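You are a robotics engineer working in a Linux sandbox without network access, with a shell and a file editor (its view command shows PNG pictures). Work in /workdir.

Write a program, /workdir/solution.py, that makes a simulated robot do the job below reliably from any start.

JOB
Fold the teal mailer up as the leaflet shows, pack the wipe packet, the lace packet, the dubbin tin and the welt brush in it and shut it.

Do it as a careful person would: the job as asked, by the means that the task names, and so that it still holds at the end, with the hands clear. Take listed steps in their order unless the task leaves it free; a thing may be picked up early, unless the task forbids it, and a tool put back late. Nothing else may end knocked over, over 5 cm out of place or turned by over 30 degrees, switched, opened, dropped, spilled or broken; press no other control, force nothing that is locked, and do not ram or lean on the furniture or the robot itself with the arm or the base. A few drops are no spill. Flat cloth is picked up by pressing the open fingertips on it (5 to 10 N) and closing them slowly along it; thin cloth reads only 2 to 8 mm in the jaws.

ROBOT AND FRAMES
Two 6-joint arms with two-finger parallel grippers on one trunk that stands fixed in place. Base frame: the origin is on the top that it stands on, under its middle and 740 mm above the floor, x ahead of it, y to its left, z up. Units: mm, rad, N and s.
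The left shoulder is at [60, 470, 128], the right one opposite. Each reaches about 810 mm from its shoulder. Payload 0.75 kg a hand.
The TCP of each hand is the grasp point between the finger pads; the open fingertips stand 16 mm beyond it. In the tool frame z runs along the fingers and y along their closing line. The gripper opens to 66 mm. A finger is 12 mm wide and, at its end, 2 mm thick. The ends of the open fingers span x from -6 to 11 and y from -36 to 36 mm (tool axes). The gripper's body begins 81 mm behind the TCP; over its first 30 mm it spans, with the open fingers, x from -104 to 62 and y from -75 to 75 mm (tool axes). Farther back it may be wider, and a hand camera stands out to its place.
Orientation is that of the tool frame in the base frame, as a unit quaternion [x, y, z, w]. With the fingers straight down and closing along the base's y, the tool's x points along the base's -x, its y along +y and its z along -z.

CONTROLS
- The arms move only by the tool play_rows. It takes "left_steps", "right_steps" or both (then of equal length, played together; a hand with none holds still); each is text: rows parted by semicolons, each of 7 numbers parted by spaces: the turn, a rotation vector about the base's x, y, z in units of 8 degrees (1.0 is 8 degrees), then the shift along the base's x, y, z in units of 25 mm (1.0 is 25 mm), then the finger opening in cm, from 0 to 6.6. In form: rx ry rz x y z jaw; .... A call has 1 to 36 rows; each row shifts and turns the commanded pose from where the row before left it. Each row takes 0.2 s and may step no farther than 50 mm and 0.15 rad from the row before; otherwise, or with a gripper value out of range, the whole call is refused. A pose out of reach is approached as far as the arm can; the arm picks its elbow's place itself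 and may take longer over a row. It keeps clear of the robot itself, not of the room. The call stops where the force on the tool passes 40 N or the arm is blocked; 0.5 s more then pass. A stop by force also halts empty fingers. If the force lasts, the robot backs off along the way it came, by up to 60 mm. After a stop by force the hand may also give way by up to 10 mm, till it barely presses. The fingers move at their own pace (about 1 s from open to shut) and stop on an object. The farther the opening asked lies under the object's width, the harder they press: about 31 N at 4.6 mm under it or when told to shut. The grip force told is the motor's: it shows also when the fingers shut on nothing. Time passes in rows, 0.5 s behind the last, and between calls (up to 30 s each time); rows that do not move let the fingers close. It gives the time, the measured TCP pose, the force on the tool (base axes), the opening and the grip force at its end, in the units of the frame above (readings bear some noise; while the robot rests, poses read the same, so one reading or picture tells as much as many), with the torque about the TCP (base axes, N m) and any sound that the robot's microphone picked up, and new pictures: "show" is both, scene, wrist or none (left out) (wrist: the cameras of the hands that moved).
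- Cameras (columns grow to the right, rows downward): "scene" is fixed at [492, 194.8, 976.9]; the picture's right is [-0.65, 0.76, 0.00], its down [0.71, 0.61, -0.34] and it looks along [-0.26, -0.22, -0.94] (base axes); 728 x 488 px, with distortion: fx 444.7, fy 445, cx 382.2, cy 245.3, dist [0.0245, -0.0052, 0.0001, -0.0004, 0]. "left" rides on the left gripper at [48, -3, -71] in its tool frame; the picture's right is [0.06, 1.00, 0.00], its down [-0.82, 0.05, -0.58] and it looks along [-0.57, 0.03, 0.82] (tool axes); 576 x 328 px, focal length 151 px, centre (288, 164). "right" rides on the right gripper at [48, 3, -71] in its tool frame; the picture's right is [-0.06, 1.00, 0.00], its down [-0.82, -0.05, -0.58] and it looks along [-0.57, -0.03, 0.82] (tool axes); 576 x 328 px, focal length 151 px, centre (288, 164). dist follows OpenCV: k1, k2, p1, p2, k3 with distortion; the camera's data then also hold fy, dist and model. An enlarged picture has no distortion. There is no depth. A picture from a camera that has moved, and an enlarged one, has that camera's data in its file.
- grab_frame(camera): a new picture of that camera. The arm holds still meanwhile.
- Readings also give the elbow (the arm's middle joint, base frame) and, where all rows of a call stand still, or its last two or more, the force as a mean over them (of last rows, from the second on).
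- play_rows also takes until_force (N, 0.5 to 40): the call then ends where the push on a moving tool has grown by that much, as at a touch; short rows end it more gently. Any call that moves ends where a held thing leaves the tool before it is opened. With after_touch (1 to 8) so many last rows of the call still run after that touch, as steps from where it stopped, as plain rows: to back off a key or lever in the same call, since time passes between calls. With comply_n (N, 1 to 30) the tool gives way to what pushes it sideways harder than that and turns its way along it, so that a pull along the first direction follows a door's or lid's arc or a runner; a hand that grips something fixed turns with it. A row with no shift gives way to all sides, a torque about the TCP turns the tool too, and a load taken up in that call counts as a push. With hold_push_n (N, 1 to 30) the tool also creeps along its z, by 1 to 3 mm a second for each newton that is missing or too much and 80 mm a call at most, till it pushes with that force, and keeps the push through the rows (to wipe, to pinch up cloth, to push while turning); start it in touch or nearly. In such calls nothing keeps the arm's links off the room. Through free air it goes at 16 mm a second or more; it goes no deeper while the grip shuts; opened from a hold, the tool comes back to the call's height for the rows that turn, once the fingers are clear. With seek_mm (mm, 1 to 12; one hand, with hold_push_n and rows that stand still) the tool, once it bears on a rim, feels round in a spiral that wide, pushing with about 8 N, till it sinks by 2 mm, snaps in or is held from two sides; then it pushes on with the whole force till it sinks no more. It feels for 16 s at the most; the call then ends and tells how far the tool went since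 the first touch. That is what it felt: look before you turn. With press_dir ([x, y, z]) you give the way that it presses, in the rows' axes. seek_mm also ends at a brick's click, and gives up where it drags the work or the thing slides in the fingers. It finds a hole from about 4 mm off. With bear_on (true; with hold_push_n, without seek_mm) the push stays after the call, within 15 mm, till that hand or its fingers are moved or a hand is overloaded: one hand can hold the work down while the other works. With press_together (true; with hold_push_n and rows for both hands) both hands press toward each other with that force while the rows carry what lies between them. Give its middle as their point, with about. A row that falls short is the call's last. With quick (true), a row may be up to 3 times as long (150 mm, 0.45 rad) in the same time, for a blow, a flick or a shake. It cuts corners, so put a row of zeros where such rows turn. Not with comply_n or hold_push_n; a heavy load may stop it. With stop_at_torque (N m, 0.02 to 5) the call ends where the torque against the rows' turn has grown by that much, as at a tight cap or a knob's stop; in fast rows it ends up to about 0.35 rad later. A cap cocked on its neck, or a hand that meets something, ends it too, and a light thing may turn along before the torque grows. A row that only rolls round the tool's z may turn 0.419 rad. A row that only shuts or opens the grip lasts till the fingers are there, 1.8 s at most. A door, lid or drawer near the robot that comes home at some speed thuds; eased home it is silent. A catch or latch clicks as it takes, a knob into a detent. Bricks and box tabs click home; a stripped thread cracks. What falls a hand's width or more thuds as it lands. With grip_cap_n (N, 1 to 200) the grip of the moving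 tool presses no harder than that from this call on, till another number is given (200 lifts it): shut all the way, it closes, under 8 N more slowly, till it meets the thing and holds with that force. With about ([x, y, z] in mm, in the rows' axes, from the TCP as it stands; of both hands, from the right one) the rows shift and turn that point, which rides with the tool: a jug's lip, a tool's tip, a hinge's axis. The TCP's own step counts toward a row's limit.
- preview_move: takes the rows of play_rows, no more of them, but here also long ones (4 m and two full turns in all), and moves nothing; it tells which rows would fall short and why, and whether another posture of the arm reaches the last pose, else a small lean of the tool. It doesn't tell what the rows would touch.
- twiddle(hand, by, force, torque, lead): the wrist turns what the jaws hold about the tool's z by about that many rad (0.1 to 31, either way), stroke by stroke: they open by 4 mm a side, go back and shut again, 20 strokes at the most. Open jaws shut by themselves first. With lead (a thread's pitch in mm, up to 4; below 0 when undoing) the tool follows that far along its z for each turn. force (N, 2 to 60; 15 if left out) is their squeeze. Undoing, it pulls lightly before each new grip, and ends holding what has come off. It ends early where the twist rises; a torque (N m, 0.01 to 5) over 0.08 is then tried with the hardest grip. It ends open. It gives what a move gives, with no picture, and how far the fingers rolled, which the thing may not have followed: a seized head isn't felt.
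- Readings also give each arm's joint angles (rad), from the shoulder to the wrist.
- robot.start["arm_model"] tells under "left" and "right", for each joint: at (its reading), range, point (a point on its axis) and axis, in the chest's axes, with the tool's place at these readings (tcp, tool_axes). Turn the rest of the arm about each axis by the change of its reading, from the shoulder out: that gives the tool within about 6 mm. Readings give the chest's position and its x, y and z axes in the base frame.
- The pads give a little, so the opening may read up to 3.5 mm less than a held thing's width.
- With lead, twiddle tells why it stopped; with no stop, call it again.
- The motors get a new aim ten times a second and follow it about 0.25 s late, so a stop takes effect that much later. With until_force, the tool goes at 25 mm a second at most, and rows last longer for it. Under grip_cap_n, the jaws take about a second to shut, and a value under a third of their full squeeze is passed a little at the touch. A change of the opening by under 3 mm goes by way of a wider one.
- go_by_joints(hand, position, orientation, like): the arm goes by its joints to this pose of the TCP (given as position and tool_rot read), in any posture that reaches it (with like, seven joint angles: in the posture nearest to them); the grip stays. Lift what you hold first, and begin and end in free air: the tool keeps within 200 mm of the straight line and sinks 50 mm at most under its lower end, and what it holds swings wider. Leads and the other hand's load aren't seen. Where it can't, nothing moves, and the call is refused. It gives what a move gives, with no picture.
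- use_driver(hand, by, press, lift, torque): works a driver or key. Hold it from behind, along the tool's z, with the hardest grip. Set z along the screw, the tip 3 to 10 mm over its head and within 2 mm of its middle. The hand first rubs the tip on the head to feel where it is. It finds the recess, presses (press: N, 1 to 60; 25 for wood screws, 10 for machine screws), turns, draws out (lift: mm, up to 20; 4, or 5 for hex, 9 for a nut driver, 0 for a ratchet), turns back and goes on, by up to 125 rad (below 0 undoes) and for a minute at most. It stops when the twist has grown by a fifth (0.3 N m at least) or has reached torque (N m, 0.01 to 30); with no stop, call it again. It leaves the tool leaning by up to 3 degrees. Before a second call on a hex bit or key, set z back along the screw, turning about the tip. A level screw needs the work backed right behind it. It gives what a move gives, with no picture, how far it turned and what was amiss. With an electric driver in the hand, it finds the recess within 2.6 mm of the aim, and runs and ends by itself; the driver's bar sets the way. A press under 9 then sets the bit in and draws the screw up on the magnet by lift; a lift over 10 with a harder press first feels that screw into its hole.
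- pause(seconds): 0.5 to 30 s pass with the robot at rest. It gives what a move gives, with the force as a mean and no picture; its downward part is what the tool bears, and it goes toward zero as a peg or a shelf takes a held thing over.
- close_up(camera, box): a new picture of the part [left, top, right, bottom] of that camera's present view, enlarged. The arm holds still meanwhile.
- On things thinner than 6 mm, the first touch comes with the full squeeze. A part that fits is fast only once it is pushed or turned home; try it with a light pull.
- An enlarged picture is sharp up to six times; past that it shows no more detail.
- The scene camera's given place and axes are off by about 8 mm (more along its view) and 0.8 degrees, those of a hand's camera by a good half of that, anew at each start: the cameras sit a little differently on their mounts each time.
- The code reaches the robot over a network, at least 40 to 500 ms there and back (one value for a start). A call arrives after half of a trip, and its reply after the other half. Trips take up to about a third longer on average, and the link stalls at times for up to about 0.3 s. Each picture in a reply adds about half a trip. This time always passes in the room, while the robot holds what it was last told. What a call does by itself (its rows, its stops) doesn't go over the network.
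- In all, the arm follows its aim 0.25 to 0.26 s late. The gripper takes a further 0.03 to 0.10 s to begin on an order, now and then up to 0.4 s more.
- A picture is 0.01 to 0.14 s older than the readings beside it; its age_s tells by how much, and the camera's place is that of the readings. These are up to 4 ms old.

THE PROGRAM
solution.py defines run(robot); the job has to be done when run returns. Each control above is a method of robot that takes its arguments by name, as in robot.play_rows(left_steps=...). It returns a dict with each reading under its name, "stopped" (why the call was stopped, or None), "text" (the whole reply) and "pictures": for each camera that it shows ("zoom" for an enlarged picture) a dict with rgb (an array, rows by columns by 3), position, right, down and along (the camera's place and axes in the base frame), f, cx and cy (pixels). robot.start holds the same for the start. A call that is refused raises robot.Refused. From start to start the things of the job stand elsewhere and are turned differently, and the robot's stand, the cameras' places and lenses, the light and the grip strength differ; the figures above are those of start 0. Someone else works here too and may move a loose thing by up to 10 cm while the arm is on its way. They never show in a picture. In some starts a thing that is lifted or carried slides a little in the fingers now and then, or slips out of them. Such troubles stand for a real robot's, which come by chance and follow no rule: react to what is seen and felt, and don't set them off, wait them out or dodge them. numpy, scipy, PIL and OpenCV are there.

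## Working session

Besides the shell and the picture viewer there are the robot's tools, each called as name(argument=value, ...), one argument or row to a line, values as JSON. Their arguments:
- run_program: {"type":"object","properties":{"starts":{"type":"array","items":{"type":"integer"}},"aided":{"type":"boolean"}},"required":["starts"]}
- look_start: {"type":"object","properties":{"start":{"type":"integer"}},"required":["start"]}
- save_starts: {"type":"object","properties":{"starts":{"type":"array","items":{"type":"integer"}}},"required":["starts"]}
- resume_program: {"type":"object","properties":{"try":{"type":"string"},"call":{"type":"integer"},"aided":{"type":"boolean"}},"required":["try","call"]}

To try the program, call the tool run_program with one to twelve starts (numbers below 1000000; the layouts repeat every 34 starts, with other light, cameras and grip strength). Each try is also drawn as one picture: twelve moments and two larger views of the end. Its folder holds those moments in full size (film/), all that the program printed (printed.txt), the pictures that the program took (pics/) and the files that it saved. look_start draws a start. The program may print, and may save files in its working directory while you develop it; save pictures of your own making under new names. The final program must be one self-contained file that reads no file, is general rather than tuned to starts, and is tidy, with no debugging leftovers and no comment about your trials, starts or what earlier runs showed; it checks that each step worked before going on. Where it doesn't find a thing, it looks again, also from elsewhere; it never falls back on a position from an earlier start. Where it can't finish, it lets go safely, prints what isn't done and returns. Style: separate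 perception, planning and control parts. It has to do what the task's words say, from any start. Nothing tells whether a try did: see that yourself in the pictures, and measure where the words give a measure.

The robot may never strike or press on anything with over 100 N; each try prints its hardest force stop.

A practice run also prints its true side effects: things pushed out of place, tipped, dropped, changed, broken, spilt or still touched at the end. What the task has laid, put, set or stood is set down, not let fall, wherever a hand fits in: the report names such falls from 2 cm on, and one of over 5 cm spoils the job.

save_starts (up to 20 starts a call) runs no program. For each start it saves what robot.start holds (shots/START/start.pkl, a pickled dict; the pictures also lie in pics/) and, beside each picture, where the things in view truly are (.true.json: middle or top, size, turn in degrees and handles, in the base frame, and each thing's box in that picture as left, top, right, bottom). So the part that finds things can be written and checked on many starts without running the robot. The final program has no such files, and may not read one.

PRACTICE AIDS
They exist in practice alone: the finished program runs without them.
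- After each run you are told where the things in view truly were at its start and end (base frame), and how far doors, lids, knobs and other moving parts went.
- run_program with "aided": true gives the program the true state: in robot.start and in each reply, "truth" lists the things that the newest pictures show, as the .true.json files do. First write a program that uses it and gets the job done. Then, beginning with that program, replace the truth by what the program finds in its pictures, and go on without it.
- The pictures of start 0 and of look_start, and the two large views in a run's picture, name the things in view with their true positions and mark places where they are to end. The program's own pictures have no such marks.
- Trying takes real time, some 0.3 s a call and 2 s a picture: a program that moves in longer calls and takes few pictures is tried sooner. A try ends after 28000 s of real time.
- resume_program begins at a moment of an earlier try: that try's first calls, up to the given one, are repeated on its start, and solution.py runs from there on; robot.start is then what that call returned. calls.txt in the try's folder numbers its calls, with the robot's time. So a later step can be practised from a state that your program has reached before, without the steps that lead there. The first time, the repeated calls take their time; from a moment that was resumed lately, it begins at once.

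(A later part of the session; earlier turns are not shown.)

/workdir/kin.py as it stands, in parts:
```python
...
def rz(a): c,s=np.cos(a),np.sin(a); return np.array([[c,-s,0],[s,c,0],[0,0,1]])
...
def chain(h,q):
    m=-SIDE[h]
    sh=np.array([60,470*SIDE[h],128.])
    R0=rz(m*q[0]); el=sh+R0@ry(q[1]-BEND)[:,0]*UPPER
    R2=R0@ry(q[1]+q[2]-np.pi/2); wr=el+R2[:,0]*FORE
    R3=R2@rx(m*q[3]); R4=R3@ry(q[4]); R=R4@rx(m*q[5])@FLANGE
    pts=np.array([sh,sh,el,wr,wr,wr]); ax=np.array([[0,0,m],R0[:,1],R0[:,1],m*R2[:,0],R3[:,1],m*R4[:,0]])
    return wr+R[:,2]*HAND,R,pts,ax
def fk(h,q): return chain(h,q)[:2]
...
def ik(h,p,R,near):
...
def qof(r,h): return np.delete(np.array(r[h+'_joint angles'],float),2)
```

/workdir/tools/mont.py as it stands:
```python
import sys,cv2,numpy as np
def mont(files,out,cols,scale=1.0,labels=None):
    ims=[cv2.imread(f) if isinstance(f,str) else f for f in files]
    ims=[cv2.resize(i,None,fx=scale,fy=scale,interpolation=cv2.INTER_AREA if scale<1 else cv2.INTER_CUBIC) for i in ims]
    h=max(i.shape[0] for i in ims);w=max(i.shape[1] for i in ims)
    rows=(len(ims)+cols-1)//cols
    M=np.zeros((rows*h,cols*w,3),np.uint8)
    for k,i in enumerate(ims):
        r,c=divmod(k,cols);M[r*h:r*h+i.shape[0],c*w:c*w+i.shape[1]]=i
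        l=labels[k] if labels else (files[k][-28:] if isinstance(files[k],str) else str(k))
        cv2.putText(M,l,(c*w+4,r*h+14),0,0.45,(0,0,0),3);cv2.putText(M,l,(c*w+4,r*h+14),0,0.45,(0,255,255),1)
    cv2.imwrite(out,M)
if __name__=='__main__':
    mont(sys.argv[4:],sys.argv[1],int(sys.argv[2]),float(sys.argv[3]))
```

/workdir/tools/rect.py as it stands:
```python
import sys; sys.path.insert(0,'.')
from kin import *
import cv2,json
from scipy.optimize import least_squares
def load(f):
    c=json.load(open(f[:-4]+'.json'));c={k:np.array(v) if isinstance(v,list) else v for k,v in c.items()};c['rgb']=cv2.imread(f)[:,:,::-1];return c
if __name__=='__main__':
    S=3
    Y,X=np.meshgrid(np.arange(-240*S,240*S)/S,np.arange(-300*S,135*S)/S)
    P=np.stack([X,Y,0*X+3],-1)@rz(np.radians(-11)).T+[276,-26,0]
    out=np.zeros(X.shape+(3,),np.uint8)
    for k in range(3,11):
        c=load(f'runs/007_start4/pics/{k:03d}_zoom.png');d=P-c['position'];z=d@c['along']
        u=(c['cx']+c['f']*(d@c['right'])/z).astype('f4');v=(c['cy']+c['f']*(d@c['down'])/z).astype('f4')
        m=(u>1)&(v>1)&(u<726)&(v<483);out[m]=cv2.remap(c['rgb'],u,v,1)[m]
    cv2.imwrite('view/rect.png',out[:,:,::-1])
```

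View /workdir/view/rect.png

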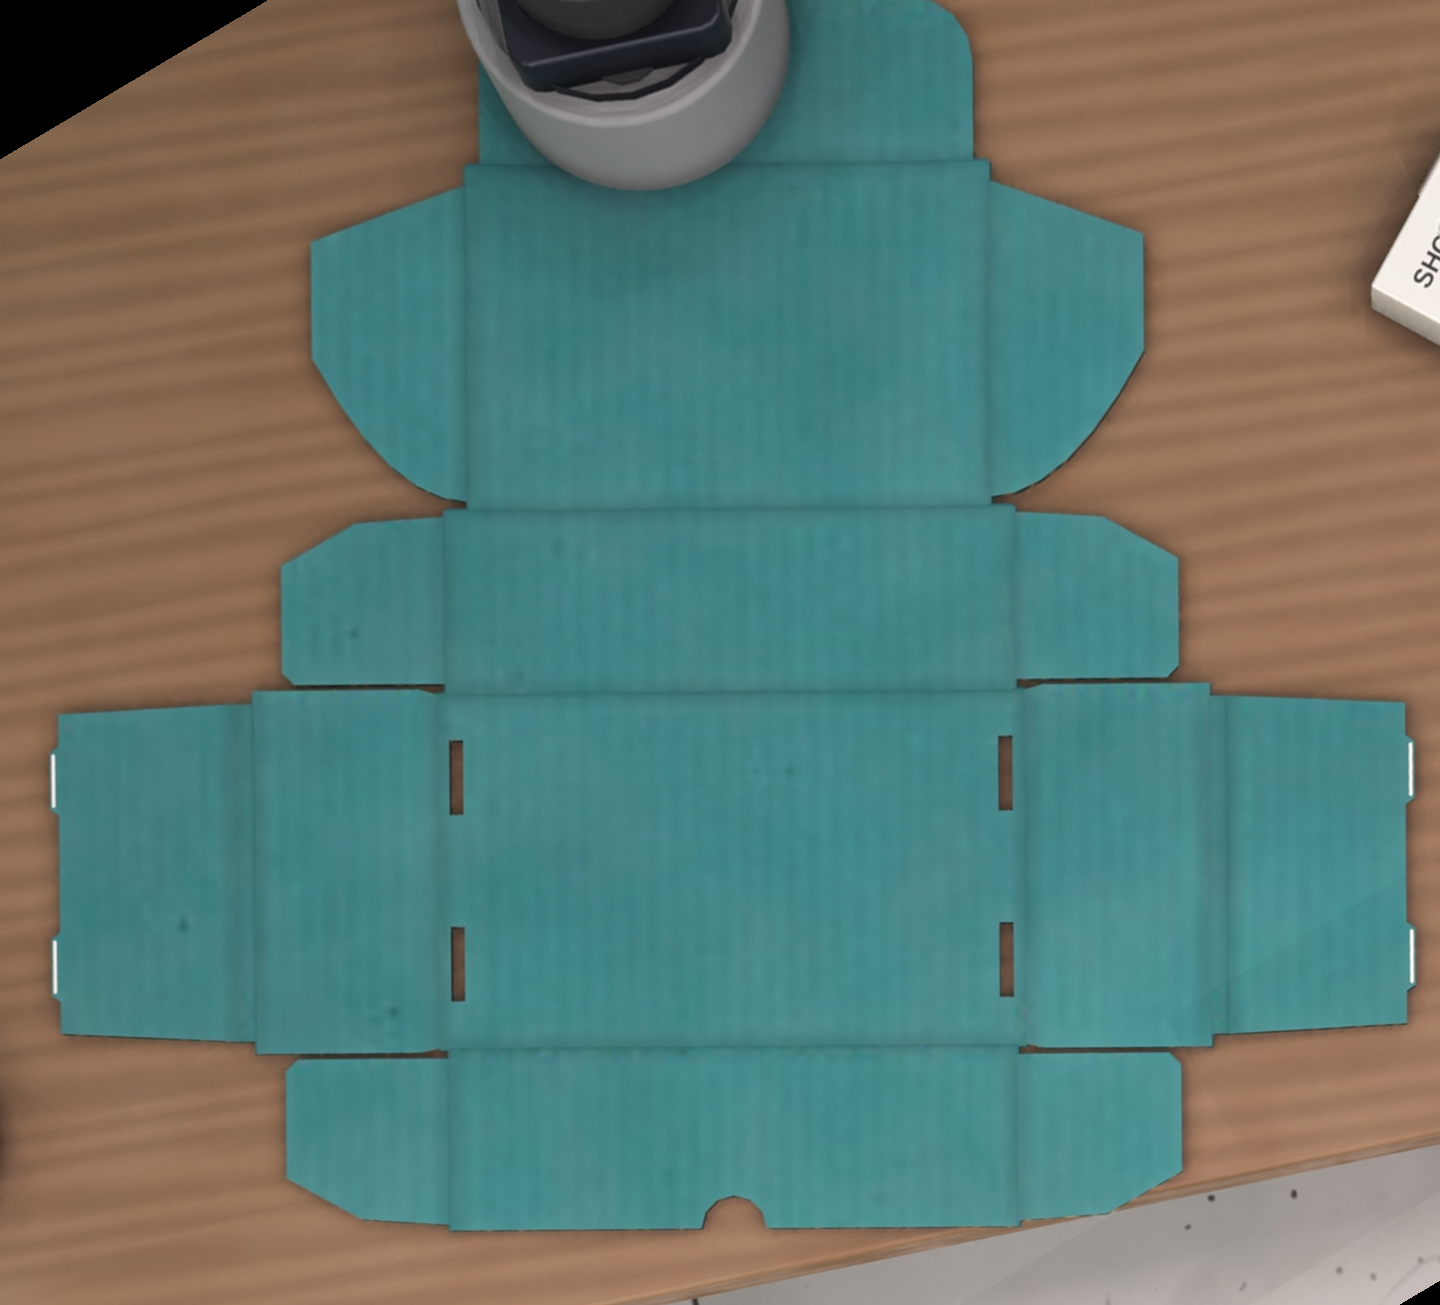

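```bash
cd /workdir; cat > model.py <<'E'
import numpy as np, cv2
from scipy.spatial.transform import Rotation as Rot
CARD=3.0
def _panels():
    P={}
    def add(name,parent,pivot,axis,outline): P[name]=dict(parent=parent,pivot=np.array([*pivot,CARD/2]),axis=np.array([*axis,0.]),outline=np.array(outline,float))
    notch=[(119.7-11*np.sin(a),11*np.cos(a)) for a in np.linspace(0,np.pi,7)]
    add('floor',None,(0,0),(1,0),[(59,-98.2),(59,98.2),(-59,98.2),(-59,-98.2)])
    add('front','floor',(59,0),(0,-1),[(59,-95),(59,95),(119.7,95)]+notch+[(119.7,-95)])
    add('back','floor',(-59,0),(0,1),[(-59,-95),(-59,95),(-120.4,95),(-120.4,-95)])
    add('lid','back',(-120.4,0),(0,1),[(-120.4,-87.6),(-120.4,87.6),(-235,87.6),(-235,-87.6)])
    add('tuck','lid',(-235,0),(0,1),[(-235,-82.3),(-235,82.3),(-268,82.3),(-279,79.4),(-287,71.3),(-290,60.3),(-290,-60.3),(-287,-71.3),(-279,-79.4),(-268,-82.3)])
    for s,t in ((1,'+'),(-1,'-')):
        def side(name,parent,y,outline): add(name+t,parent,(0,s*y),(s,0),[(a,s*b) for a,b in outline])
        ear=[(62.5,95),(118.2,95),(116,124.8),(101.9,149.4),(66.5,149.4),(62.5,145.4)]
        side('front ear','front',95,ear)
        side('back ear','back',95,[(-a,b) for a,b in ear])
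        side('outer','floor',98.2,[(-59,98.2),(59,98.2),(60.4,104),(60.4,159.4),(-60.4,159.4),(-60.4,104)])
        side('top','outer'+t,159.4,[(-56.4,159.4),(56.4,159.4),(56.4,166.1),(-56.4,166.1)])
        side('inner','top'+t,166.1,[(-56.4,166.1),(56.4,166.1),(53.3,224.4),(42,224.4),(40,226),(22,226),(20,224.4),(-20,224.4),(-22,226),(-40,226),(-42,224.4),(-53.3,224.4)])
        side('wing','lid',87.6,[(-123.3,87.6),(-228,87.6),(-210,138.6),(-171.3,138.6),(-149,125.5),(-135,113),(-126,100)])
    return P
PANELS=_panels()
SLOTS=[np.array([(a*18.7,b*89.2),(a*43.4,b*89.2),(a*43.4,b*93.9),(a*18.7,b*93.9)]) for a in (1,-1) for b in (1,-1)]
def fold(angles):
    """4x4 placement of each panel in the mailer's frame, for crease angles in degrees"""
    F={}
    for n,p in PANELS.items():
        T=np.eye(4)
        if p['parent']:
            a=np.radians(angles.get(n,0.));k=p['axis'];K=np.array([[0,0,k[1]],[0,0,-k[0]],[-k[1],k[0],0]])
            T[:3,:3]+=np.sin(a)*K+(1-np.cos(a))*K@K;T[:3,3]=p['pivot']-T[:3,:3]@p['pivot'];T=F[p['parent']]@T
        F[n]=T
    return F
def inside(poly,xy):
    a,b=poly[:,None],np.roll(poly,-1,0)[:,None];x,y=xy[:,0],xy[:,1]
    dy=b[...,1]-a[...,1]
    cross=((a[...,1]>y)!=(b[...,1]>y))&(x<a[...,0]+(y-a[...,1])*(b[...,0]-a[...,0])/np.where(dy==0,1,dy))
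    return cross.sum(0)%2==1
NAMES=list(PANELS)
def _samples(step=4.0):
    S=[]
    for k,(n,p) in enumerate(PANELS.items()):
        for poly,hole in [(p['outline'],False)]+[(s,True) for s in SLOTS if n=='floor']:
            for a,b in zip(poly,np.roll(poly,-1,0)):
                L=np.linalg.norm(b-a);t=(b-a)/L;m=max(1,int(L/step))
                if L<3: continue
                nrm=np.array([-t[1],t[0]])
                if inside(poly,((a+b)/2+0.2*nrm)[None])[0]!=hole: nrm=-nrm
                for f in (np.arange(m)+.5)/m:
                    x=a+(b-a)*f
                    gap=[d for d in (0.3,5) if any(inside(o['outline'],(x+d*nrm)[None])[0] for o in PANELS.values())] if not hole else [5]
                    S.append([k,*x,*t,*nrm,0.3 in gap,len(gap)>0])
    return np.array(S,float)
SAMPLES=_samples()
class View:
    def __init__(s,pic):
        s.rgb=pic['rgb'];s.f=pic['f'];s.fy=pic.get('fy',pic['f']);s.c=np.array([pic['cx'],pic['cy']]);s.dist=pic.get('dist')
        s.T=np.eye(4);s.T[:3,:3]=Rot.from_matrix(np.c_[pic['right'],pic['down'],pic['along']]).as_matrix();s.T[:3,3]=pic['position']
        im=cv2.GaussianBlur(s.rgb.astype(np.float32),(0,0),0.8)
        s.im=im; s.teal=(im[...,1]-im[...,0])/(im[...,1]+im[...,0]+20)
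    def project(s,P,T):
        d=(P-T[:3,3])@T[:3,:3];xy=d[...,:2]/np.maximum(d[...,2:],1e-3)
        if s.dist is not None:
            r2=np.minimum((xy**2).sum(-1,keepdims=True),3);xy=xy*(1+s.dist[0]*r2+s.dist[1]*r2*r2)
        return xy*[s.f,s.fy]+s.c-0.5,d[...,2]
def pose(p,R):
    T=np.eye(4);T[:3,:3]=R;T[:3,3]=p;return T
def twist(x): return pose(x[:3],Rot.from_rotvec(x[3:6]).as_matrix())
def put(T,P): return P@T[:3,:3].T+T[:3,3]
def edge_points(F,eye,angles):
    """visible outline samples (indices), and the side of the card that faces the eye"""
    k=SAMPLES[:,0].astype(int);FF=np.array([F[n] for n in NAMES])
    loc=np.einsum('kji,kj->ki',FF[:,:3,:3],eye-FF[:,:3,3])
    z=np.where(loc[:,2]>CARD/2,CARD,0.)[k]
    P=place(FF,np.arange(len(k)),z)
    ray=P-eye;ray/=np.linalg.norm(ray,axis=1)[:,None]
    ok=(np.abs((FF[k,:3,2]*ray).sum(1))>0.15)&(SAMPLES[:,7]==0)
    for j,n in enumerate(NAMES):
        L=(P-FF[j,:3,3])@FF[j,:3,:3];a,b=L[:,2]-CARD/2,loc[j,2]-CARD/2
        m=ok&(k!=j)&(a*b<0)&(np.abs(a)>1)
        if m.any():
            t=(a[m]/(a[m]-b))[:,None];ok[np.flatnonzero(m)[inside(PANELS[n]['outline'],(L[m]*(1-t)+loc[j]*t)[:,:2])]]=False
    return np.flatnonzero(ok),z[ok]
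def place(FF,idx,z,off=0):
    S=SAMPLES[idx];k=S[:,0].astype(int)
    return np.einsum('nij,nj->ni',FF[k,:3],np.c_[S[:,1:3]+off,z,np.ones(len(k))])
def find_edges(v,C,F,angles,reach):
    """C: camera in the mailer's frame; reach in mm"""
    idx,z=edge_points(F,C[:3,3],angles);FF=np.array([F[n] for n in NAMES]);S=SAMPLES[idx]
    u,d=v.project(place(FF,idx,z),C);t=v.project(place(FF,idx,z,S[:,3:5]),C)[0]-u;o=v.project(place(FF,idx,z,S[:,5:7]),C)[0]-u
    n=np.c_[-t[:,1],t[:,0]];n/=np.linalg.norm(n,axis=1)[:,None]+1e-9;n*=np.sign((n*o).sum(1))[:,None]
    H,W=v.teal.shape
    ok=(d>20)&(u[:,0]>3)&(u[:,0]<W-4)&(u[:,1]>3)&(u[:,1]<H-4)
    if reach>2.6: ok&=S[:,8]==0
    idx,z,u,n,d=idx[ok],z[ok],u[ok],n[ok],d[ok]
    if not len(idx): return idx,z,u,n,d
    r=np.clip(reach*v.f/d,2.5,70);m=int(r.max())+3;ss=np.arange(-m,m+1)
    X=(u[:,None]+n[:,None]*ss[None,:,None]).astype(np.float32)
    pr=cv2.remap(v.im,X[...,0],X[...,1],cv2.INTER_LINEAR,borderMode=cv2.BORDER_REPLICATE)
    te=(pr[...,1]-pr[...,0])/(pr[...,1]+pr[...,0]+20);lin=pr[...,1]-pr[...,0]
    g=np.zeros_like(te);g[:,1:-1]=lin[:,:-2]-lin[:,2:]
    good=np.zeros(te.shape,bool);good[:,2:-2]=(te[:,:-4]>0.13)&(te[:,4:]<te[:,:-4]-0.12)&(g[:,2:-2]>=g[:,1:-3])&(g[:,2:-2]>=g[:,3:-1])&(g[:,2:-2]>4)
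    # the table, or the card's brown cut, must lie beyond the edge
    beyond=np.minimum.reduce([np.roll(te,-j,1) for j in (2,3,4)]) if m>6 else np.roll(te,-2,1)
    good&=(beyond<(-0.035 if reach>2.6 else 0.1))&(np.abs(ss)<=r[:,None])
    sc=np.where(good,np.sqrt(np.abs(g))*(1.5-np.abs(ss)/r[:,None]),0);j=sc.argmax(1);i=np.arange(len(j));ok=sc[i,j]>0
    j=np.clip(j,1,2*m-1);a,b,c=g[i,j-1],g[i,j],g[i,j+1];sub=np.clip((a-c)/np.minimum(2*(a-2*b+c),-1e-6),-.5,.5)
    hit=u+n*(ss[j]+sub)[:,None]
    return idx[ok],z[ok],hit[ok],n[ok],d[ok]
def fit(views,state,sigma,reaches=(25,18,12,8,5,3,2,1.5),x0=None):
    """state(x) -> (camera poses in the mailer's frame, crease angles); x has a zero-mean prior of width sigma"""
    sigma=np.asarray(sigma,float);x=np.zeros(len(sigma)) if x0 is None else x0.copy()
    for reach in reaches:
        Cs,ang=state(x);F=fold(ang);M=[find_edges(v,C,F,ang,reach) for v,C in zip(views,Cs)]
        def res(x):
            Cs,ang=state(x);F=fold(ang);FF=np.array([F[n] for n in NAMES])
            return np.concatenate([((v.project(place(FF,idx,z),C)[0]-hit)*n).sum(1)*d/v.f for v,C,(idx,z,hit,n,d) in zip(views,Cs,M)])
        r=res(x);J=np.array([(res(x+e*1e-2)-r)/1e-2 for e in np.diag(sigma)]).T.reshape(len(r),len(x))
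        sc=reach/5;dx=np.zeros(len(x))
        for it in range(6):
            e=r+J@dx;w=1/(1+(e/(sc*(3 if it<2 else 1)))**2)/max(sc,0.5)**2/4
            A=J.T@(J*w[:,None])+np.eye(len(x));dx=-np.linalg.solve(A,J.T@(w*r)+x/sigma)
        x=x+dx*sigma
    e=r+J@dx
    return x,dict(n=int((np.abs(e)<0.7).sum()),rms=float(np.median(np.abs(e))) if len(e) else 9,cov=np.linalg.inv(A)*np.outer(sigma,sigma),M=M)
def draw(v,C,ang,M=None,k=1):
    im=cv2.resize(np.ascontiguousarray(v.rgb[:,:,::-1]),None,fx=k,fy=k,interpolation=cv2.INTER_CUBIC);F=fold(ang);idx,z=edge_points(F,C[:3,3],ang)
    u,d=v.project(place(np.array([F[n] for n in NAMES]),idx,z),C)
    for p in u[(d>10)&(np.abs(u).max(1)<5000)]: cv2.circle(im,tuple(np.int32((p+.5)*k)),1,(0,255,255),-1)
    if M is not None:
        for p in M[2]: cv2.circle(im,tuple(np.int32((p+.5)*k)),1,(255,0,255),-1)
    return im
E
cat > tools/t1.py <<'E'
import sys; sys.path[:0]=['.','tools']
from kin import *
from model import *
from rect import load
from mont import mont
import pickle,time
np.set_printoptions(precision=2,suppress=True,linewidth=200)
M=pose([276,-26,0],rz(np.radians(-11)));Mi=np.linalg.inv(M)
vs=[View(load(f'runs/007_start4/pics/{k:03d}_zoom.png')) for k in range(3,11)]
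st=lambda x:([Mi@v.T@twist(x) for v in vs],{})
x,i=fit(vs,st,[8,8,8,.015,.015,.015]);print(x,i['n'],i['rms'])
# residual per outline segment
Cs,_=st(x);FF=np.array([np.eye(4)]*len(NAMES));acc={}
for v,C in zip(vs[1:],Cs[1:]):
    idx,z,hit,n,d=find_edges(v,C,fold({}),{},2.5)
    e=-((v.project(place(FF,idx,z),C)[0]-hit)*n).sum(1)*d/v.f
    for j,ee in zip(idx,e): acc.setdefault((NAMES[int(SAMPLES[j,0])].strip('+-'),round(SAMPLES[j,5],1),abs(round(SAMPLES[j,6],1))),[]).append(ee)
print({(k[0],float(k[1]),float(k[2])):round(float(np.median(v)),1) for k,v in sorted(acc.items()) if abs(np.median(v))>0.3})
log=pickle.load(open('runs/007_start4/log.pkl','rb'));ims=[];out=[]
for c,r in log:
    for h,p in r['pictures'].items():
        v=View(p);t0=time.time()
        tool=pose(*fk(h,qof(r,h)));tool=pose(r[h+'_position'],Rot.from_quat(r[h+'_tool_rot']).as_matrix());cam=np.linalg.inv(tool)@v.T
        st=lambda x:([Mi@tool@twist(x)@cam],{})
        x,i=fit([v],st,[8,8,8,.06,.06,.06],reaches=(30,30,25,18,12,8,5,3,2,1.5))
        print(h,qof(r,h),'| dp',tool[:3,:3]@x[:3],'dr',np.degrees(x[3:]),i['n'],round(i['rms'],2),'sd',np.sqrt(np.diag(i['cov']))[:3].max().round(1))
        if len(ims)<12: ims.append(draw(v,st(x)[0][0],{},i['M'][0]))
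mont(ims,'view/m.png',3)
E
python3 tools/t1.py | sort -s -k1,1
```

```text
[-5.01  7.91 -1.34  0.   -0.    0.01] 1419 0.10632306746294255
left [ 1.03 -0.44  2.62 -0.53  0.45  1.62] | dp [-8.13 -0.02  8.44] dr [ 1.04  0.54 -1.42] 123 0.13 sd 0.9
left [ 1.35 -0.43  2.63 -0.76  0.58  2.14] | dp [-10.46   0.84   6.52] dr [ 0.47  1.08 -0.98] 157 0.17 sd 0.6
left [ 0.9  -0.2   2.16  0.45  0.95  2.29] | dp [-2.14 -0.23 10.76] dr [ 0.6   1.8  -0.59] 180 0.16 sd 0.6
left [ 0.89 -0.27  2.29  0.52  0.85  2.24] | dp [-1.88  0.81 10.67] dr [ 0.69  1.99 -0.7 ] 167 0.12 sd 0.6
left [ 0.82 -0.5   2.6   0.18  0.46  1.53] | dp [-4.66  2.36  9.51] dr [ 1.56  0.35 -1.18] 109 0.13 sd 0.8
left [ 0.89 -0.48  2.52  0.22  0.47  1.49] | dp [-4.61  3.33  9.91] dr [ 1.61  0.11 -1.08] 144 0.13 sd 0.8
left [0.45 0.11 2.08 0.67 1.01 1.43] | dp [1.7  3.33 9.13] dr [ 2.08  0.93 -0.43] 163 0.12 sd 0.7
left [0.53 0.13 2.16 0.71 0.92 1.43] | dp [2.03 2.96 8.77] dr [ 2.01  1.03 -0.54] 142 0.12 sd 0.6
left [ 0.73 -0.09  2.09  0.45  1.02  0.42] | dp [ 1.2   0.18 10.21] dr [ 1.89 -1.08 -0.66] 206 0.21 sd 0.3
left [ 0.84 -0.13  2.03  0.28  1.06  0.69] | dp [-1.19 -1.21 10.75] dr [ 1.98 -0.59 -0.47] 229 0.17 sd 0.4
left [ 0.34 -0.14  2.52  1.    0.92  0.03] | dp [3.85 6.29 6.68] dr [ 1.59 -1.89 -0.54] 153 0.18 sd 0.6
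left [ 0.24  0.01  2.49  1.15  0.89 -0.16] | dp [3.16 8.8  5.33] dr [ 1.3  -2.17 -0.53] 107 0.16 sd 1.1
left [ 0.8  -0.21  2.11  0.12  0.96  2.02] | dp [-5.44 -1.31 10.18] dr [ 1.03  1.61 -0.66] 149 0.12 sd 1.3
left [ 0.91 -0.23  2.2   0.06  0.79  2.25] | dp [-6.07 -0.02  9.89] dr [ 0.72  1.56 -0.81] 192 0.14 sd 0.9
left [ 0.88 -0.21  2.28 -0.05  0.88  0.87] | dp [-3.79 -2.92  9.57] dr [ 1.81 -0.08 -0.88] 106 0.12 sd 0.7
left [ 0.88 -0.27  2.38 -0.03  0.72  0.97] | dp [-3.44 -1.44  9.98] dr [ 1.63 -0.14 -0.97] 142 0.12 sd 0.7
left [ 0.45 -0.35  2.57  1.09  0.61  0.83] | dp [-1.78  7.67  8.2 ] dr [ 2.25 -0.96 -0.56] 142 0.18 sd 0.8
left [ 0.56 -0.24  2.71  1.76  0.51  0.22] | dp [-1.68 10.63  3.58] dr [ 1.65 -1.5  -0.74] 141 0.15 sd 0.6
left [0.82 0.27 1.63 0.13 1.19 0.04] | dp [-0.43 -2.62  9.89] dr [ 1.53 -1.41 -0.4 ] 191 0.19 sd 0.4
left [0.8  0.34 1.62 0.16 1.32 0.04] | dp [ 0.98 -4.34  8.74] dr [ 1.7  -1.52 -0.21] 209 0.18 sd 0.3
left [ 0.45  0.05  2.12  0.57  0.94 -1.07] | dp [ 3.37  1.33 10.19] dr [-0.84 -1.81 -0.78] 228 0.2 sd 0.3
left [ 0.5   0.16  1.98  0.54  0.89 -1.  ] | dp [ 2.86  1.48 10.81] dr [-0.75 -1.94 -0.6 ] 185 0.16 sd 0.3
left [ 0.65 -0.29  2.39  0.88  0.84  0.18] | dp [2.5  4.14 8.65] dr [ 1.52 -1.76 -0.47] 202 0.24 sd 0.4
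left [ 0.71 -0.33  2.36  0.97  0.78  0.08] | dp [2.35 5.91 8.36] dr [ 1.23 -1.98 -0.59] 221 0.25 sd 0.4
left [ 0.65 -0.04  2.34  1.33  0.64 -1.03] | dp [3.61 8.25 7.24] dr [-0.99 -2.02 -0.59] 169 0.19 sd 0.6
left [ 0.76 -0.12  2.38  1.17  0.54 -0.69] | dp [3.79 6.21 8.23] dr [-0.51 -2.11 -0.73] 181 0.21 sd 0.5
left [ 1.02 -0.05  1.91 -0.1   0.97  1.53] | dp [-6.29 -0.72  8.55] dr [ 1.66  0.73 -0.57] 179 0.13 sd 0.8
left [ 1.19 -0.07  2.17 -0.4   0.76  1.94] | dp [-8.2  -1.13  7.42] dr [ 0.98  1.11 -0.83] 162 0.12 sd 0.5
right [0.49 0.03 2.08 0.93 1.04 0.23] | dp [ 0.78 -3.35 -1.73] dr [ 1.37 -0.59 -2.1 ] 224 0.31 sd 0.5
right [ 0.54 -0.1   2.11  0.89  1.14  0.33] | dp [ 0.94 -2.33 -1.97] dr [ 1.28 -0.7  -1.91] 231 0.23 sd 0.4
right [ 1.21 -0.28  2.47 -0.18  0.45  2.02] | dp [-1.16 -1.46  1.29] dr [-0.24 -0.38 -2.78] 184 0.15 sd 0.4
right [ 1.22 -0.29  2.46 -0.31  0.52  2.07] | dp [-1.27 -0.94  1.59] dr [-0.31 -0.4  -2.93] 180 0.14 sd 0.5
right [ 1.05  0.07  2.05 -0.58  0.57  2.51] | dp [-4.4  -0.36  1.29] dr [-0.52  0.25 -2.96] 99 0.09 sd 1.0
right [ 1.09  0.15  2.16 -1.14  0.41  3.05] | dp [-5.28  0.11  1.18] dr [ 0.39  1.04 -2.84] 89 0.11 sd 1.4
right [0.69 0.12 1.86 0.26 1.39 2.05] | dp [ 1.14 -1.82  0.62] dr [-0.71 -0.74 -1.88] 103 0.12 sd 1.1
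right [0.65 0.13 1.76 0.27 1.51 2.02] | dp [ 1.44 -1.63  0.51] dr [-0.51 -0.71 -1.78] 107 0.12 sd 1.3
right [ 1.01 -0.36  2.28  0.35  0.48  0.13] | dp [-1.04 -0.49  1.66] dr [ 0.9  -0.31 -2.96] 204 0.25 sd 0.9
right [ 1.02 -0.38  2.22  0.23  0.56  0.14] | dp [-1.21  0.08  1.79] dr [ 0.68 -0.29 -2.87] 204 0.19 sd 1.1
right [ 0.56 -0.67  2.75  1.05  0.66  0.45] | dp [-0.42 -4.35 -1.23] dr [ 0.82 -0.91 -2.39] 215 0.26 sd 0.4
right [ 0.53 -0.72  2.77  1.21  0.65  0.22] | dp [-0.4  -4.35 -1.78] dr [ 1.01 -0.78 -2.39] 209 0.27 sd 0.4
right [ 0.73 -0.17  2.24 -0.03  0.59  1.07] | dp [-0.28 -0.24  3.36] dr [ 0.01 -0.1  -2.47] 108 0.11 sd 1.9
right [ 0.53 -0.14  2.19  0.2   0.68  0.61] | dp [1.13 0.27 0.38] dr [ 0.04 -0.59 -2.57] 83 0.14 sd 4.2
right [ 0.37 -0.2   2.21  0.65  1.03 -0.39] | dp [ 1.33 -2.14  1.53] dr [ 1.29  0.05 -2.2 ] 183 0.22 sd 0.7
right [ 0.46 -0.26  2.34  0.65  0.78 -0.37] | dp [ 0.49 -2.27  2.1 ] dr [ 1.14  0.08 -2.55] 181 0.19 sd 0.7
right [ 0.65 -0.56  2.5   0.87  1.01  1.18] | dp [ 0.03 -3.63 -1.7 ] dr [ 0.27 -1.39 -2.09] 263 0.23 sd 0.4
right [ 0.62 -0.72  2.52  0.84  1.11  1.37] | dp [ 0.17 -3.27 -1.79] dr [ 0.07 -1.31 -1.91] 273 0.22 sd 0.4
right [ 1.09  0.1   1.7  -0.27  1.28  1.16] | dp [0.58 2.19 2.08] dr [ 0.25 -1.17 -2.3 ] 155 0.18 sd 0.7
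right [ 1.1   0.08  1.78 -0.25  1.27  1.16] | dp [1.21 2.29 2.02] dr [ 0.37 -1.33 -2.3 ] 157 0.17 sd 0.7
right [ 1.06 -0.58  2.4   0.04  0.87 -0.21] | dp [0.55 2.2  3.51] dr [ 1.22 -0.03 -2.62] 233 0.31 sd 0.4
right [ 1.02 -0.59  2.44  0.09  0.93 -0.19] | dp [0.71 1.89 3.42] dr [ 1.36  0.01 -2.56] 246 0.23 sd 0.4
right [ 0.65 -0.27  2.27  0.25  0.87 -0.97] | dp [0.78 0.98 3.37] dr [ 0.96  0.61 -2.44] 207 0.26 sd 0.4
right [ 0.81 -0.27  2.3   0.05  0.98 -0.85] | dp [1.01 2.19 3.83] dr [ 1.1   0.69 -2.46] 226 0.26 sd 0.5
right [ 0.81 -0.25  2.25 -0.16  0.89 -0.24] | dp [0.58 2.83 4.55] dr [ 1.12 -0.09 -2.57] 212 0.23 sd 0.4
right [ 0.82 -0.32  2.21 -0.2   1.05 -0.2 ] | dp [0.97 3.31 4.63] dr [ 1.22 -0.09 -2.46] 216 0.22 sd 0.4
right [ 0.76 -0.37  2.4   0.43  0.59  1.8 ] | dp [-1.44 -2.5   0.87] dr [-0.29 -0.55 -2.66] 196 0.14 sd 0.7
right [ 0.61 -0.25  2.42  0.71  0.57  1.3 ] | dp [-1.14 -3.57  0.4 ] dr [-0.05 -0.91 -2.47] 161 0.14 sd 0.8
{('back', 0.0, 1.0): 0.5, ('front', -0.0, 1.0): 0.4, ('lid', -1.0, 0.0): 0.3, ('outer', 0.0, 1.0): 0.3, ('wing', 1.0, 0.2): 0.5}
```

View /workdir/view/m.png

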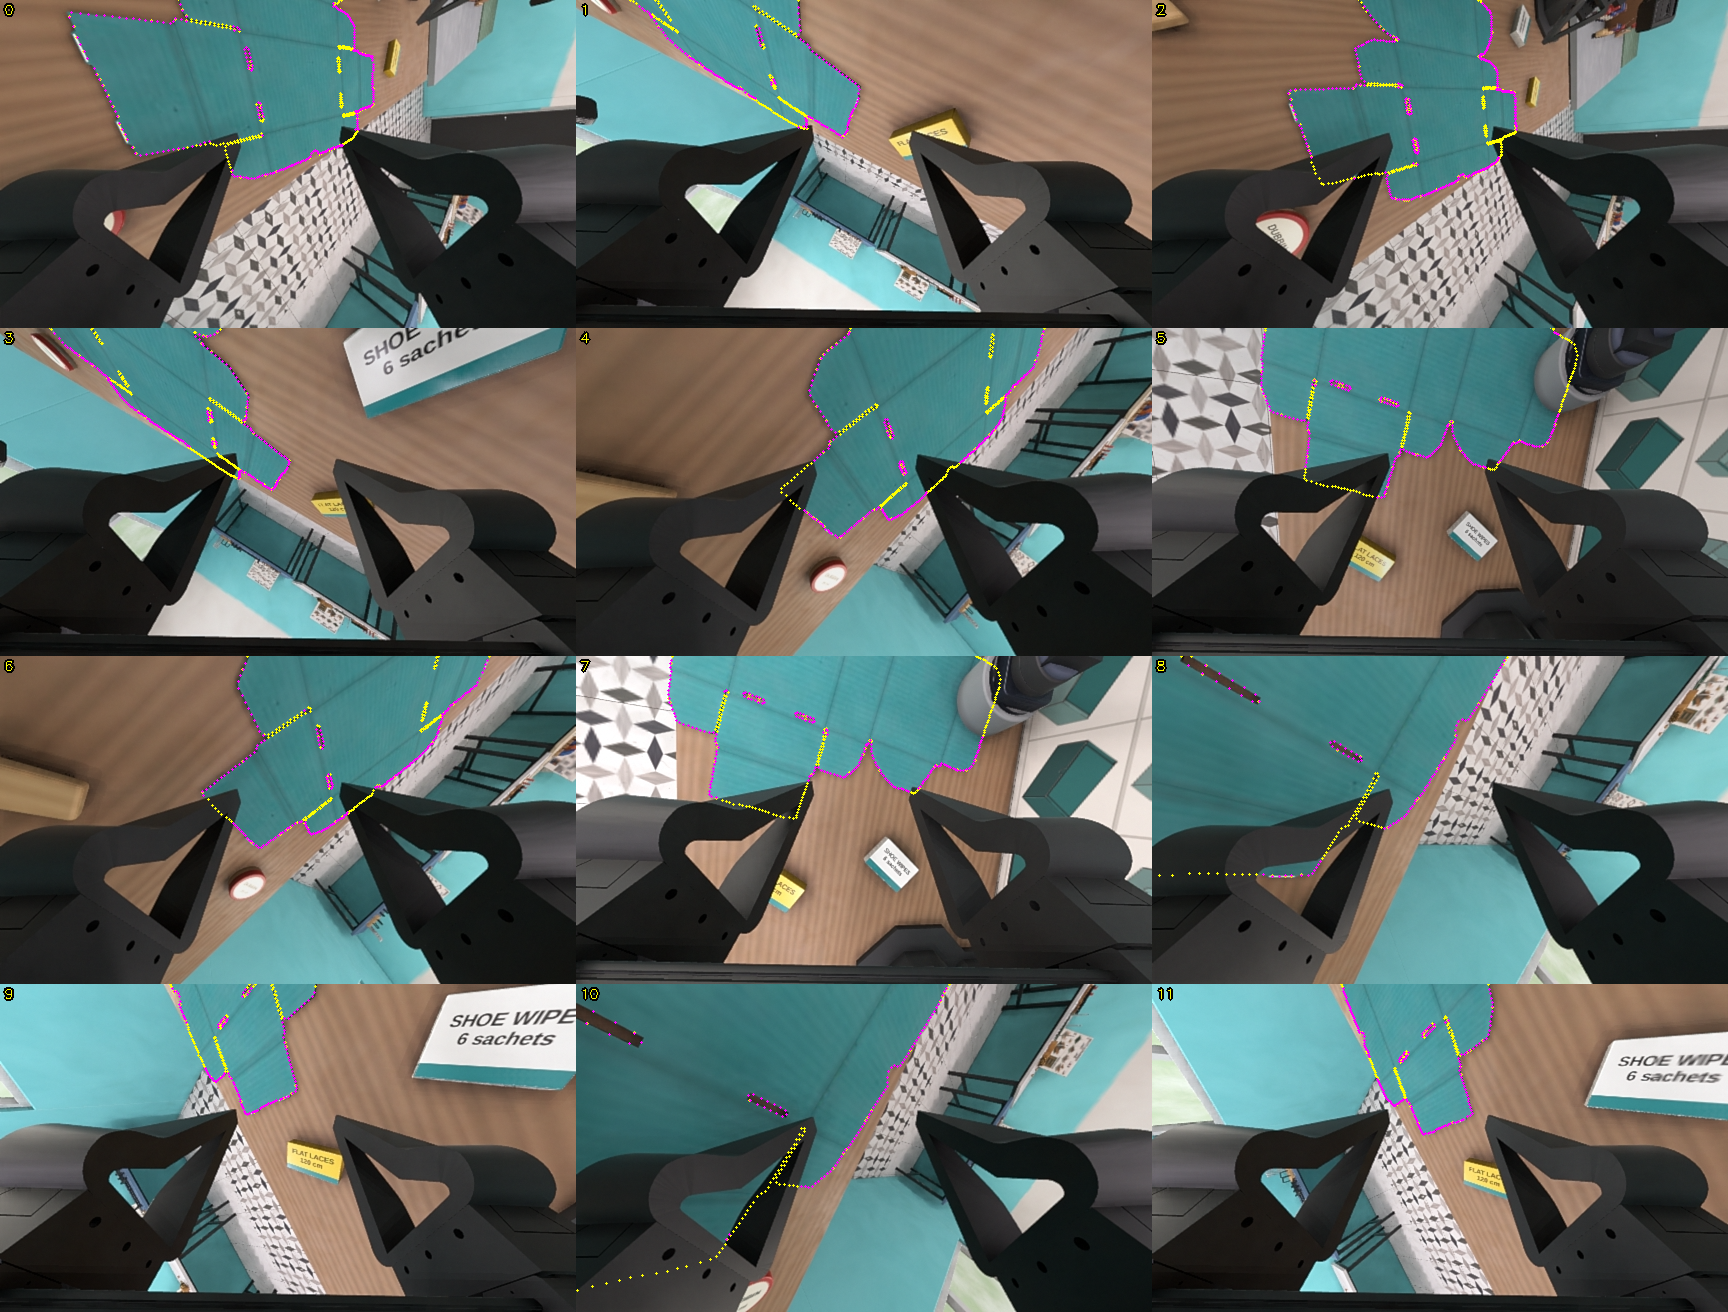

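```bash
cd /workdir; cat > tools/t2.py <<'E'
import sys; sys.path[:0]=['.','tools']
from kin import *
from model import *
import pickle,time,os
from scipy.optimize import least_squares
np.set_printoptions(precision=1,suppress=True,linewidth=200)
M=pose([276,-26,0],rz(np.radians(-11)));Mi=np.linalg.inv(M)
log=pickle.load(open('runs/007_start4/log.pkl','rb'))
if not os.path.exists('view/obs.pkl'):
  obs={'left':[],'right':[]}
  for k,(c,r) in enumerate(log):
    for h,p in r['pictures'].items():
        v=View(p)
        tool=pose(r[h+'_position'],Rot.from_quat(r[h+'_tool_rot']).as_matrix());cam=np.linalg.inv(tool)@v.T
        st=lambda x:([Mi@tool@twist(x)@cam],{})
        x,i=fit([v],st,[12,12,12,.08,.08,.08],reaches=(30,30,25,18,12,8,5,3,2,1.5))
        q=ik(h,tool[:3,3],tool[:3,:3],qof(r,h))
        obs[h].append((q,tool@twist(x),i['cov'],qof(r,h)-qof(log[k-1][1],h),r[h+'_ft_force'],cam))
  pickle.dump(obs,open('view/obs.pkl','wb'))
obs=pickle.load(open('view/obs.pkl','rb'))
def grav(h,q):
    p,R,pts,ax=chain(h,q)
    ms=[(1,0.8,(pts[1]+pts[2]*2)/3),(2,0.75,(pts[2]+pts[3])/2),(4,0.85,pts[3]+R[:,2]*85-R[:,0]*5)]
    return np.array([sum(np.cross(c-pts[j],[0,0,-9.81*m])@ax[j] for k,m,c in ms if k>=j or k==4) for j in range(6)])/1000
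for mode in range(5):
  for h in obs:
    def res(x,show=False):
        out=[]
        for q,T,cov,dq,F,cam in obs[h]:
            g=grav(h,q)
            qq=q+x[:6]/1000+(mode>0)*x[15:21]*g/1000+(mode in(2,4))*x[21:27]*np.tanh(g/0.05)/1000+(mode>2)*x[27:33]*np.tanh(dq/0.005)/1000
            P=twist(np.r_[x[12:14],0,0,0,x[14]/1000])@pose(*fk(h,qq))@twist(np.r_[x[6:9],x[9:12]/1000])
            D=np.linalg.inv(T)@P;e=np.r_[D[:3,3],Rot.from_matrix(D[:3,:3]).as_rotvec()]
            out.append(np.r_[T[:3,:3]@e[:3],e[3:]*1000] if show else np.linalg.solve(np.linalg.cholesky(cov+np.diag([.3,.3,.3,.002,.002,.002])**2),e))
        return np.array(out) if show else np.r_[np.ravel(out),x/np.r_[[40]*6,[5]*3,[10]*3,1,1,6,[20]*6,[20]*12]]
    s=least_squares(res,np.zeros(33),loss='soft_l1');x=s.x
    print(mode,h,'cost',round(s.cost),'rms',res(x,True).std(0));print('   dq',x[:6],'cam',x[6:12],'M',x[12:15],'\n   flex',x[15:21],'lash',x[21:27],'dir',x[27:33])
print(obs['left'][0][5],obs['right'][0][5])
E
python3 tools/t2.py
```

```text
0 left cost 29 rms [0.3 0.3 0.3 1.3 2.3 1.9]
   dq [  1.3   0.7  -2.9  27.4 -23.  -15.5] cam [-1.2  1.2 -8.6  0.3 -0.6  0.9] M [-0.5 -1.6 13.9] 
   flex [0. 0. 0. 0. 0. 0.] lash [0. 0. 0. 0. 0. 0.] dir [0. 0. 0. 0. 0. 0.]
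0 right cost 75 rms [0.6 0.5 0.9 3.4 3.6 1.9]
   dq [  6.1   4.5   2.5 -16.9 -12.1 -28.6] cam [-1.8 -0.7 -4.4  4.6  0.2 -1.5] M [-0.3  1.9 -3.2] 
   flex [0. 0. 0. 0. 0. 0.] lash [0. 0. 0. 0. 0. 0.] dir [0. 0. 0. 0. 0. 0.]
1 left cost 27 rms [0.3 0.3 0.3 1.2 2.1 1.8]
   dq [  1.1  -0.3  -3.5  27.4 -22.9 -15.1] cam [-1.2  1.3 -8.6  0.7 -0.7  0.9] M [-0.5 -1.8 13.7] 
   flex [-0.   0.1  0.3  3.9  2.7 -1.2] lash [0. 0. 0. 0. 0. 0.] dir [0. 0. 0. 0. 0. 0.]
1 right cost 70 rms [0.6 0.5 0.8 3.4 3.6 1.9]
   dq [  5.9  -0.2   2.4 -17.5 -12.7 -27.5] cam [-1.9 -0.7 -4.4  5.   0.1 -1.4] M [-0.3  2.2 -2.2] 
   flex [ 0.   0.7  0.7 -1.4  4.  -2.1] lash [0. 0. 0. 0. 0. 0.] dir [0. 0. 0. 0. 0. 0.]
2 left cost 27 rms [0.3 0.3 0.3 1.2 2.1 1.8]
   dq [  1.1  -0.2  -2.8  27.4 -22.9 -15.1] cam [-1.2  1.3 -8.6  0.7 -0.7  0.9] M [-0.5 -1.8 13.8] 
   flex [-0.   0.1  0.3  5.6  1.2  0.1] lash [ 0.  -0.1 -0.7 -0.4  0.4 -0.4] dir [0. 0. 0. 0. 0. 0.]
2 right cost 68 rms [0.6 0.5 0.8 3.4 3.7 1.7]
   dq [  5.8   0.1   2.5 -17.6 -12.6 -27.8] cam [-1.8 -0.7 -4.4  5.  -0.1 -1.4] M [-0.3  2.3 -2.4] 
   flex [ 0.   0.6  0.4 -5.   8.2 -0.1] lash [ 0.   0.   0.6  1.  -1.3 -0.9] dir [0. 0. 0. 0. 0. 0.]
3 left cost 25 rms [0.3 0.3 0.3 1.3 2.1 1.6]
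   dq [  1.   -0.2  -4.   26.9 -22.8 -15.1] cam [-1.2  1.3 -8.5  0.6 -0.4  0.9] M [-0.5 -1.8 13.9] 
   flex [-0.   0.1  0.4  1.3  2.5 -0.4] lash [-0.  0. -0. -0.  0.  0.] dir [-0.   0.1 -0.2 -0.7  0.1 -0.7]
3 right cost 65 rms [0.5 0.6 0.8 3.3 3.5 1.8]
   dq [  5.5  -1.8   2.1 -17.9 -12.3 -27.7] cam [-1.8 -0.8 -4.5  4.7  0.  -1.4] M [-0.3  2.5 -2.2] 
   flex [-0.   1.   0.9 -1.1  2.6 -4.5] lash [ 0.  0.  0.  0.  0. -0.] dir [ 0.7 -0.9 -0.3 -0.2 -0.5  0.6]
4 left cost 25 rms [0.3 0.3 0.3 1.3 2.1 1.6]
   dq [  1.   -0.1  -3.2  26.9 -22.8 -15.1] cam [-1.2  1.3 -8.5  0.6 -0.4  0.9] M [-0.5 -1.8 13.9] 
   flex [0.  0.  0.4 0.9 1.6 0. ] lash [-0.  -0.  -0.8  0.1  0.2 -0.2] dir [-0.   0.1 -0.2 -0.7  0.1 -0.7]
4 right cost 63 rms [0.5 0.6 0.8 3.3 3.6 1.7]
   dq [  5.4  -1.2   2.1 -18.  -12.3 -27.7] cam [-1.7 -0.8 -4.6  4.7 -0.2 -1.4] M [-0.3  2.6 -2.2] 
   flex [ 0.   0.9  0.8 -5.6  6.1 -0.1] lash [-0.  -0.3  0.5  1.1 -1.  -1.8] dir [ 0.8 -0.8 -0.2  0.  -0.3  0.7]
[[  0.1  -0.8  -0.6  48.2]
 [  1.    0.    0.   -2.4]
 [  0.   -0.6   0.8 -71.4]
 [  0.    0.    0.    1. ]] [[ -0.1  -0.8  -0.6  46.5]
 [  1.   -0.   -0.    2.5]
 [  0.   -0.6   0.8 -71.5]
 [  0.    0.    0.    1. ]]
```

```bash
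cd /workdir; cat > tools/t3.py <<'E'
import sys; sys.path[:0]=['.','tools']
from kin import *
import kin
from model import *
import pickle,time,os
from scipy.optimize import least_squares
np.set_printoptions(precision=1,suppress=True,linewidth=200)
M=pose([276,-26,0],rz(np.radians(-11)));Mi=np.linalg.inv(M)
log=pickle.load(open('runs/007_start4/log.pkl','rb'))
obs=pickle.load(open('view/obs.pkl','rb'));FF=np.array([np.eye(4)]*len(NAMES))
for h in obs:
    vs=[View(r['pictures'][h]) for c,r in log if r['pictures']]
    Ms=[find_edges(v,Mi@o[1]@o[5],fold({}),{},1.5) for v,o in zip(vs,obs[h])]
    for mode in [(),(1,),(2,),(3,),(1,2,3)]:
        sig=np.r_[[40]*6,[5]*3,[10]*3,1,1,6, np.array([3,3,3,10,10,10])*(1 in mode),np.array([20,3,3,20])*(2 in mode),np.array([20]*12)*(3 in mode)]
        def res(y,show=False):
            x=y*sig;out=[]
            for v,(idx,z,hit,n,d),(q,T,cov,dq,F,cam) in zip(vs,Ms,obs[h]):
                qq=q+x[:6]/1000+x[25:31]*np.sin(q)/1000+x[31:37]*np.cos(q)/1000
                C=Mi@twist(np.r_[x[12:14],0,0,0,x[14]/1000])@twist(np.r_[x[15:18],x[18:21]/1000])@pose(*fk(h,qq))@twist(np.r_[x[6:9],x[9:12]/1000])@cam
                u=v.project(place(FF,idx,z),C)[0]-v.c;u=u*(1+x[21]/1000+x[24]/1000*(u**2).sum(1,keepdims=True)/v.f**2)+v.c+x[22:24]
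                out.append(((u-hit)*n).sum(1)*d/v.f)
            if show: return np.array([np.sqrt(np.mean(np.minimum(o**2,4))) for o in out])
            return np.r_[np.concatenate(out)/0.5,y*3]
        s=least_squares(res,np.zeros(37),loss='soft_l1',max_nfev=8);x=s.x*sig
        print(h,mode,round(s.cost),'dq',x[:6],'cam',x[6:12],'M',x[12:15],x[15:21],'intr',x[21:25],x[25:] if 3 in mode else '')
    print(res(s.x,True))
E
python3 tools/t3.py
```

```text
left () 4390 dq [ -0.8 -11.6   8.2  29.3 -25.7 -11. ] cam [-0.8  1.2 -6.8  0.2 -1.   0.7] M [-0.2  0.1  3.1] [0. 0. 0. 0. 0. 0.] intr [0. 0. 0. 0.] 
left (1,) 5178 dq [ -1.5 -15.2  10.6  30.  -27.5 -12.6] cam [-0.9  1.2 -4.8  0.3 -0.7  0.8] M [-0.1  0.1  1. ] [-0.5  0.6  0.6  1.  -0.9  2.8] intr [0. 0. 0. 0.] 
left (2,) 7982 dq [ -1.6 -12.1  10.8  29.4 -25.  -10.3] cam [-0.7  0.8 -3.8 -0.7 -0.6  0.6] M [-0.1  0.1  1.9] [-0. -0.  0.  0.  0.  0.] intr [-6.2 -0.  -1.4 -1.5] 
left (3,) 5366 dq [ -2.1 -16.3  11.7  24.1 -20.7 -11.8] cam [-1.   1.2 -5.   0.5 -0.2  0.7] M [-0.1  0.1  1.6] [ 0. -0. -0. -0.  0.  0.] intr [ 0. -0. -0. -0.] [ 3.2  2.9  2.6 -1.  -4.2 -1.1 -5.  -4.3 -0.4  6.2 -2.3  2.4]
left (1, 2, 3) 6564 dq [ -0.   -9.    5.2  23.8 -20.9 -10. ] cam [-0.9  1.  -3.4 -0.6 -0.2  0.6] M [-0.1  0.   1.2] [-0.6  0.3  0.5  1.7 -1.1  3.4] intr [-5.2 -0.1 -1.1 -2.9] [ 3.9  1.   1.6 -1.  -4.2 -1.2 -4.7 -2.6  0.4  5.1 -2.4  2.1]
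[1.4 1.3 0.7 0.8 1.3 1.4 0.9 0.7 0.9 0.9 0.6 0.8 1.  0.9 1.1 1.3 1.1 0.8 1.2 0.6 1.6 1.5 0.9 1.  1.  0.8 0.9 0.8]
right () 5225 dq [  6.6   2.3   4.2 -15.6 -12.6 -25.6] cam [-1.4 -1.  -3.   1.8 -1.3 -1.6] M [ 0.  -0.   0.1] [0. 0. 0. 0. 0. 0.] intr [0. 0. 0. 0.] 
right (1,) 4652 dq [  6.9   2.3   5.1 -15.1 -13.5 -25.3] cam [-1.3 -1.1 -2.5  1.5 -1.5 -1.6] M [ 0.  -0.   0.1] [ 0.  -0.4  0.3 -2.  -1.4  0.3] intr [0. 0. 0. 0.] 
right (2,) 5023 dq [  6.6   5.5   2.2 -16.1 -11.5 -25.3] cam [-1.2 -0.5 -2.7  2.  -0.  -1.6] M [ 0.  -0.   0.2] [-0.  0.  0. -0.  0.  0.] intr [-2.5  0.2 -0.6 -0.2] 
right (3,) 4249 dq [  6.2   6.1   0.8 -14.7  -9.4 -23.9] cam [-1.5 -0.6 -4.8  3.7 -0.6 -1.5] M [0.  0.2 1.2] [ 0. -0. -0. -0. -0.  0.] intr [ 0.  0. -0.  0.] [-0.3 -1.7  3.9  1.  -3.1  0.5  1.7 -0.8  0.5 -1.5 -2.8 -0.5]
right (1, 2, 3) 5229 dq [  5.1   1.8   3.5 -13.4  -9.  -22.7] cam [-1.  -0.6 -1.3  1.  -0.7 -1.4] M [ 0.  -0.   0.2] [ 0.  -0.2  0.2 -1.4 -0.9  0.4] intr [-1.6  0.2 -0.7 -1. ] [ 1.6  0.6  1.1 -2.9 -2.7 -1.2  0.3  0.6 -0.1 -2.  -0.6 -2.9]
[0.8 0.7 0.6 0.7 1.2 1.1 0.6 0.8 1.1 0.9 0.8 0.9 1.1 1.1 0.9 0.8 0.7 0.7 0.5 0.7 1.2 1.  0.9 1.1 1.  1.  0.7 0.8]
```

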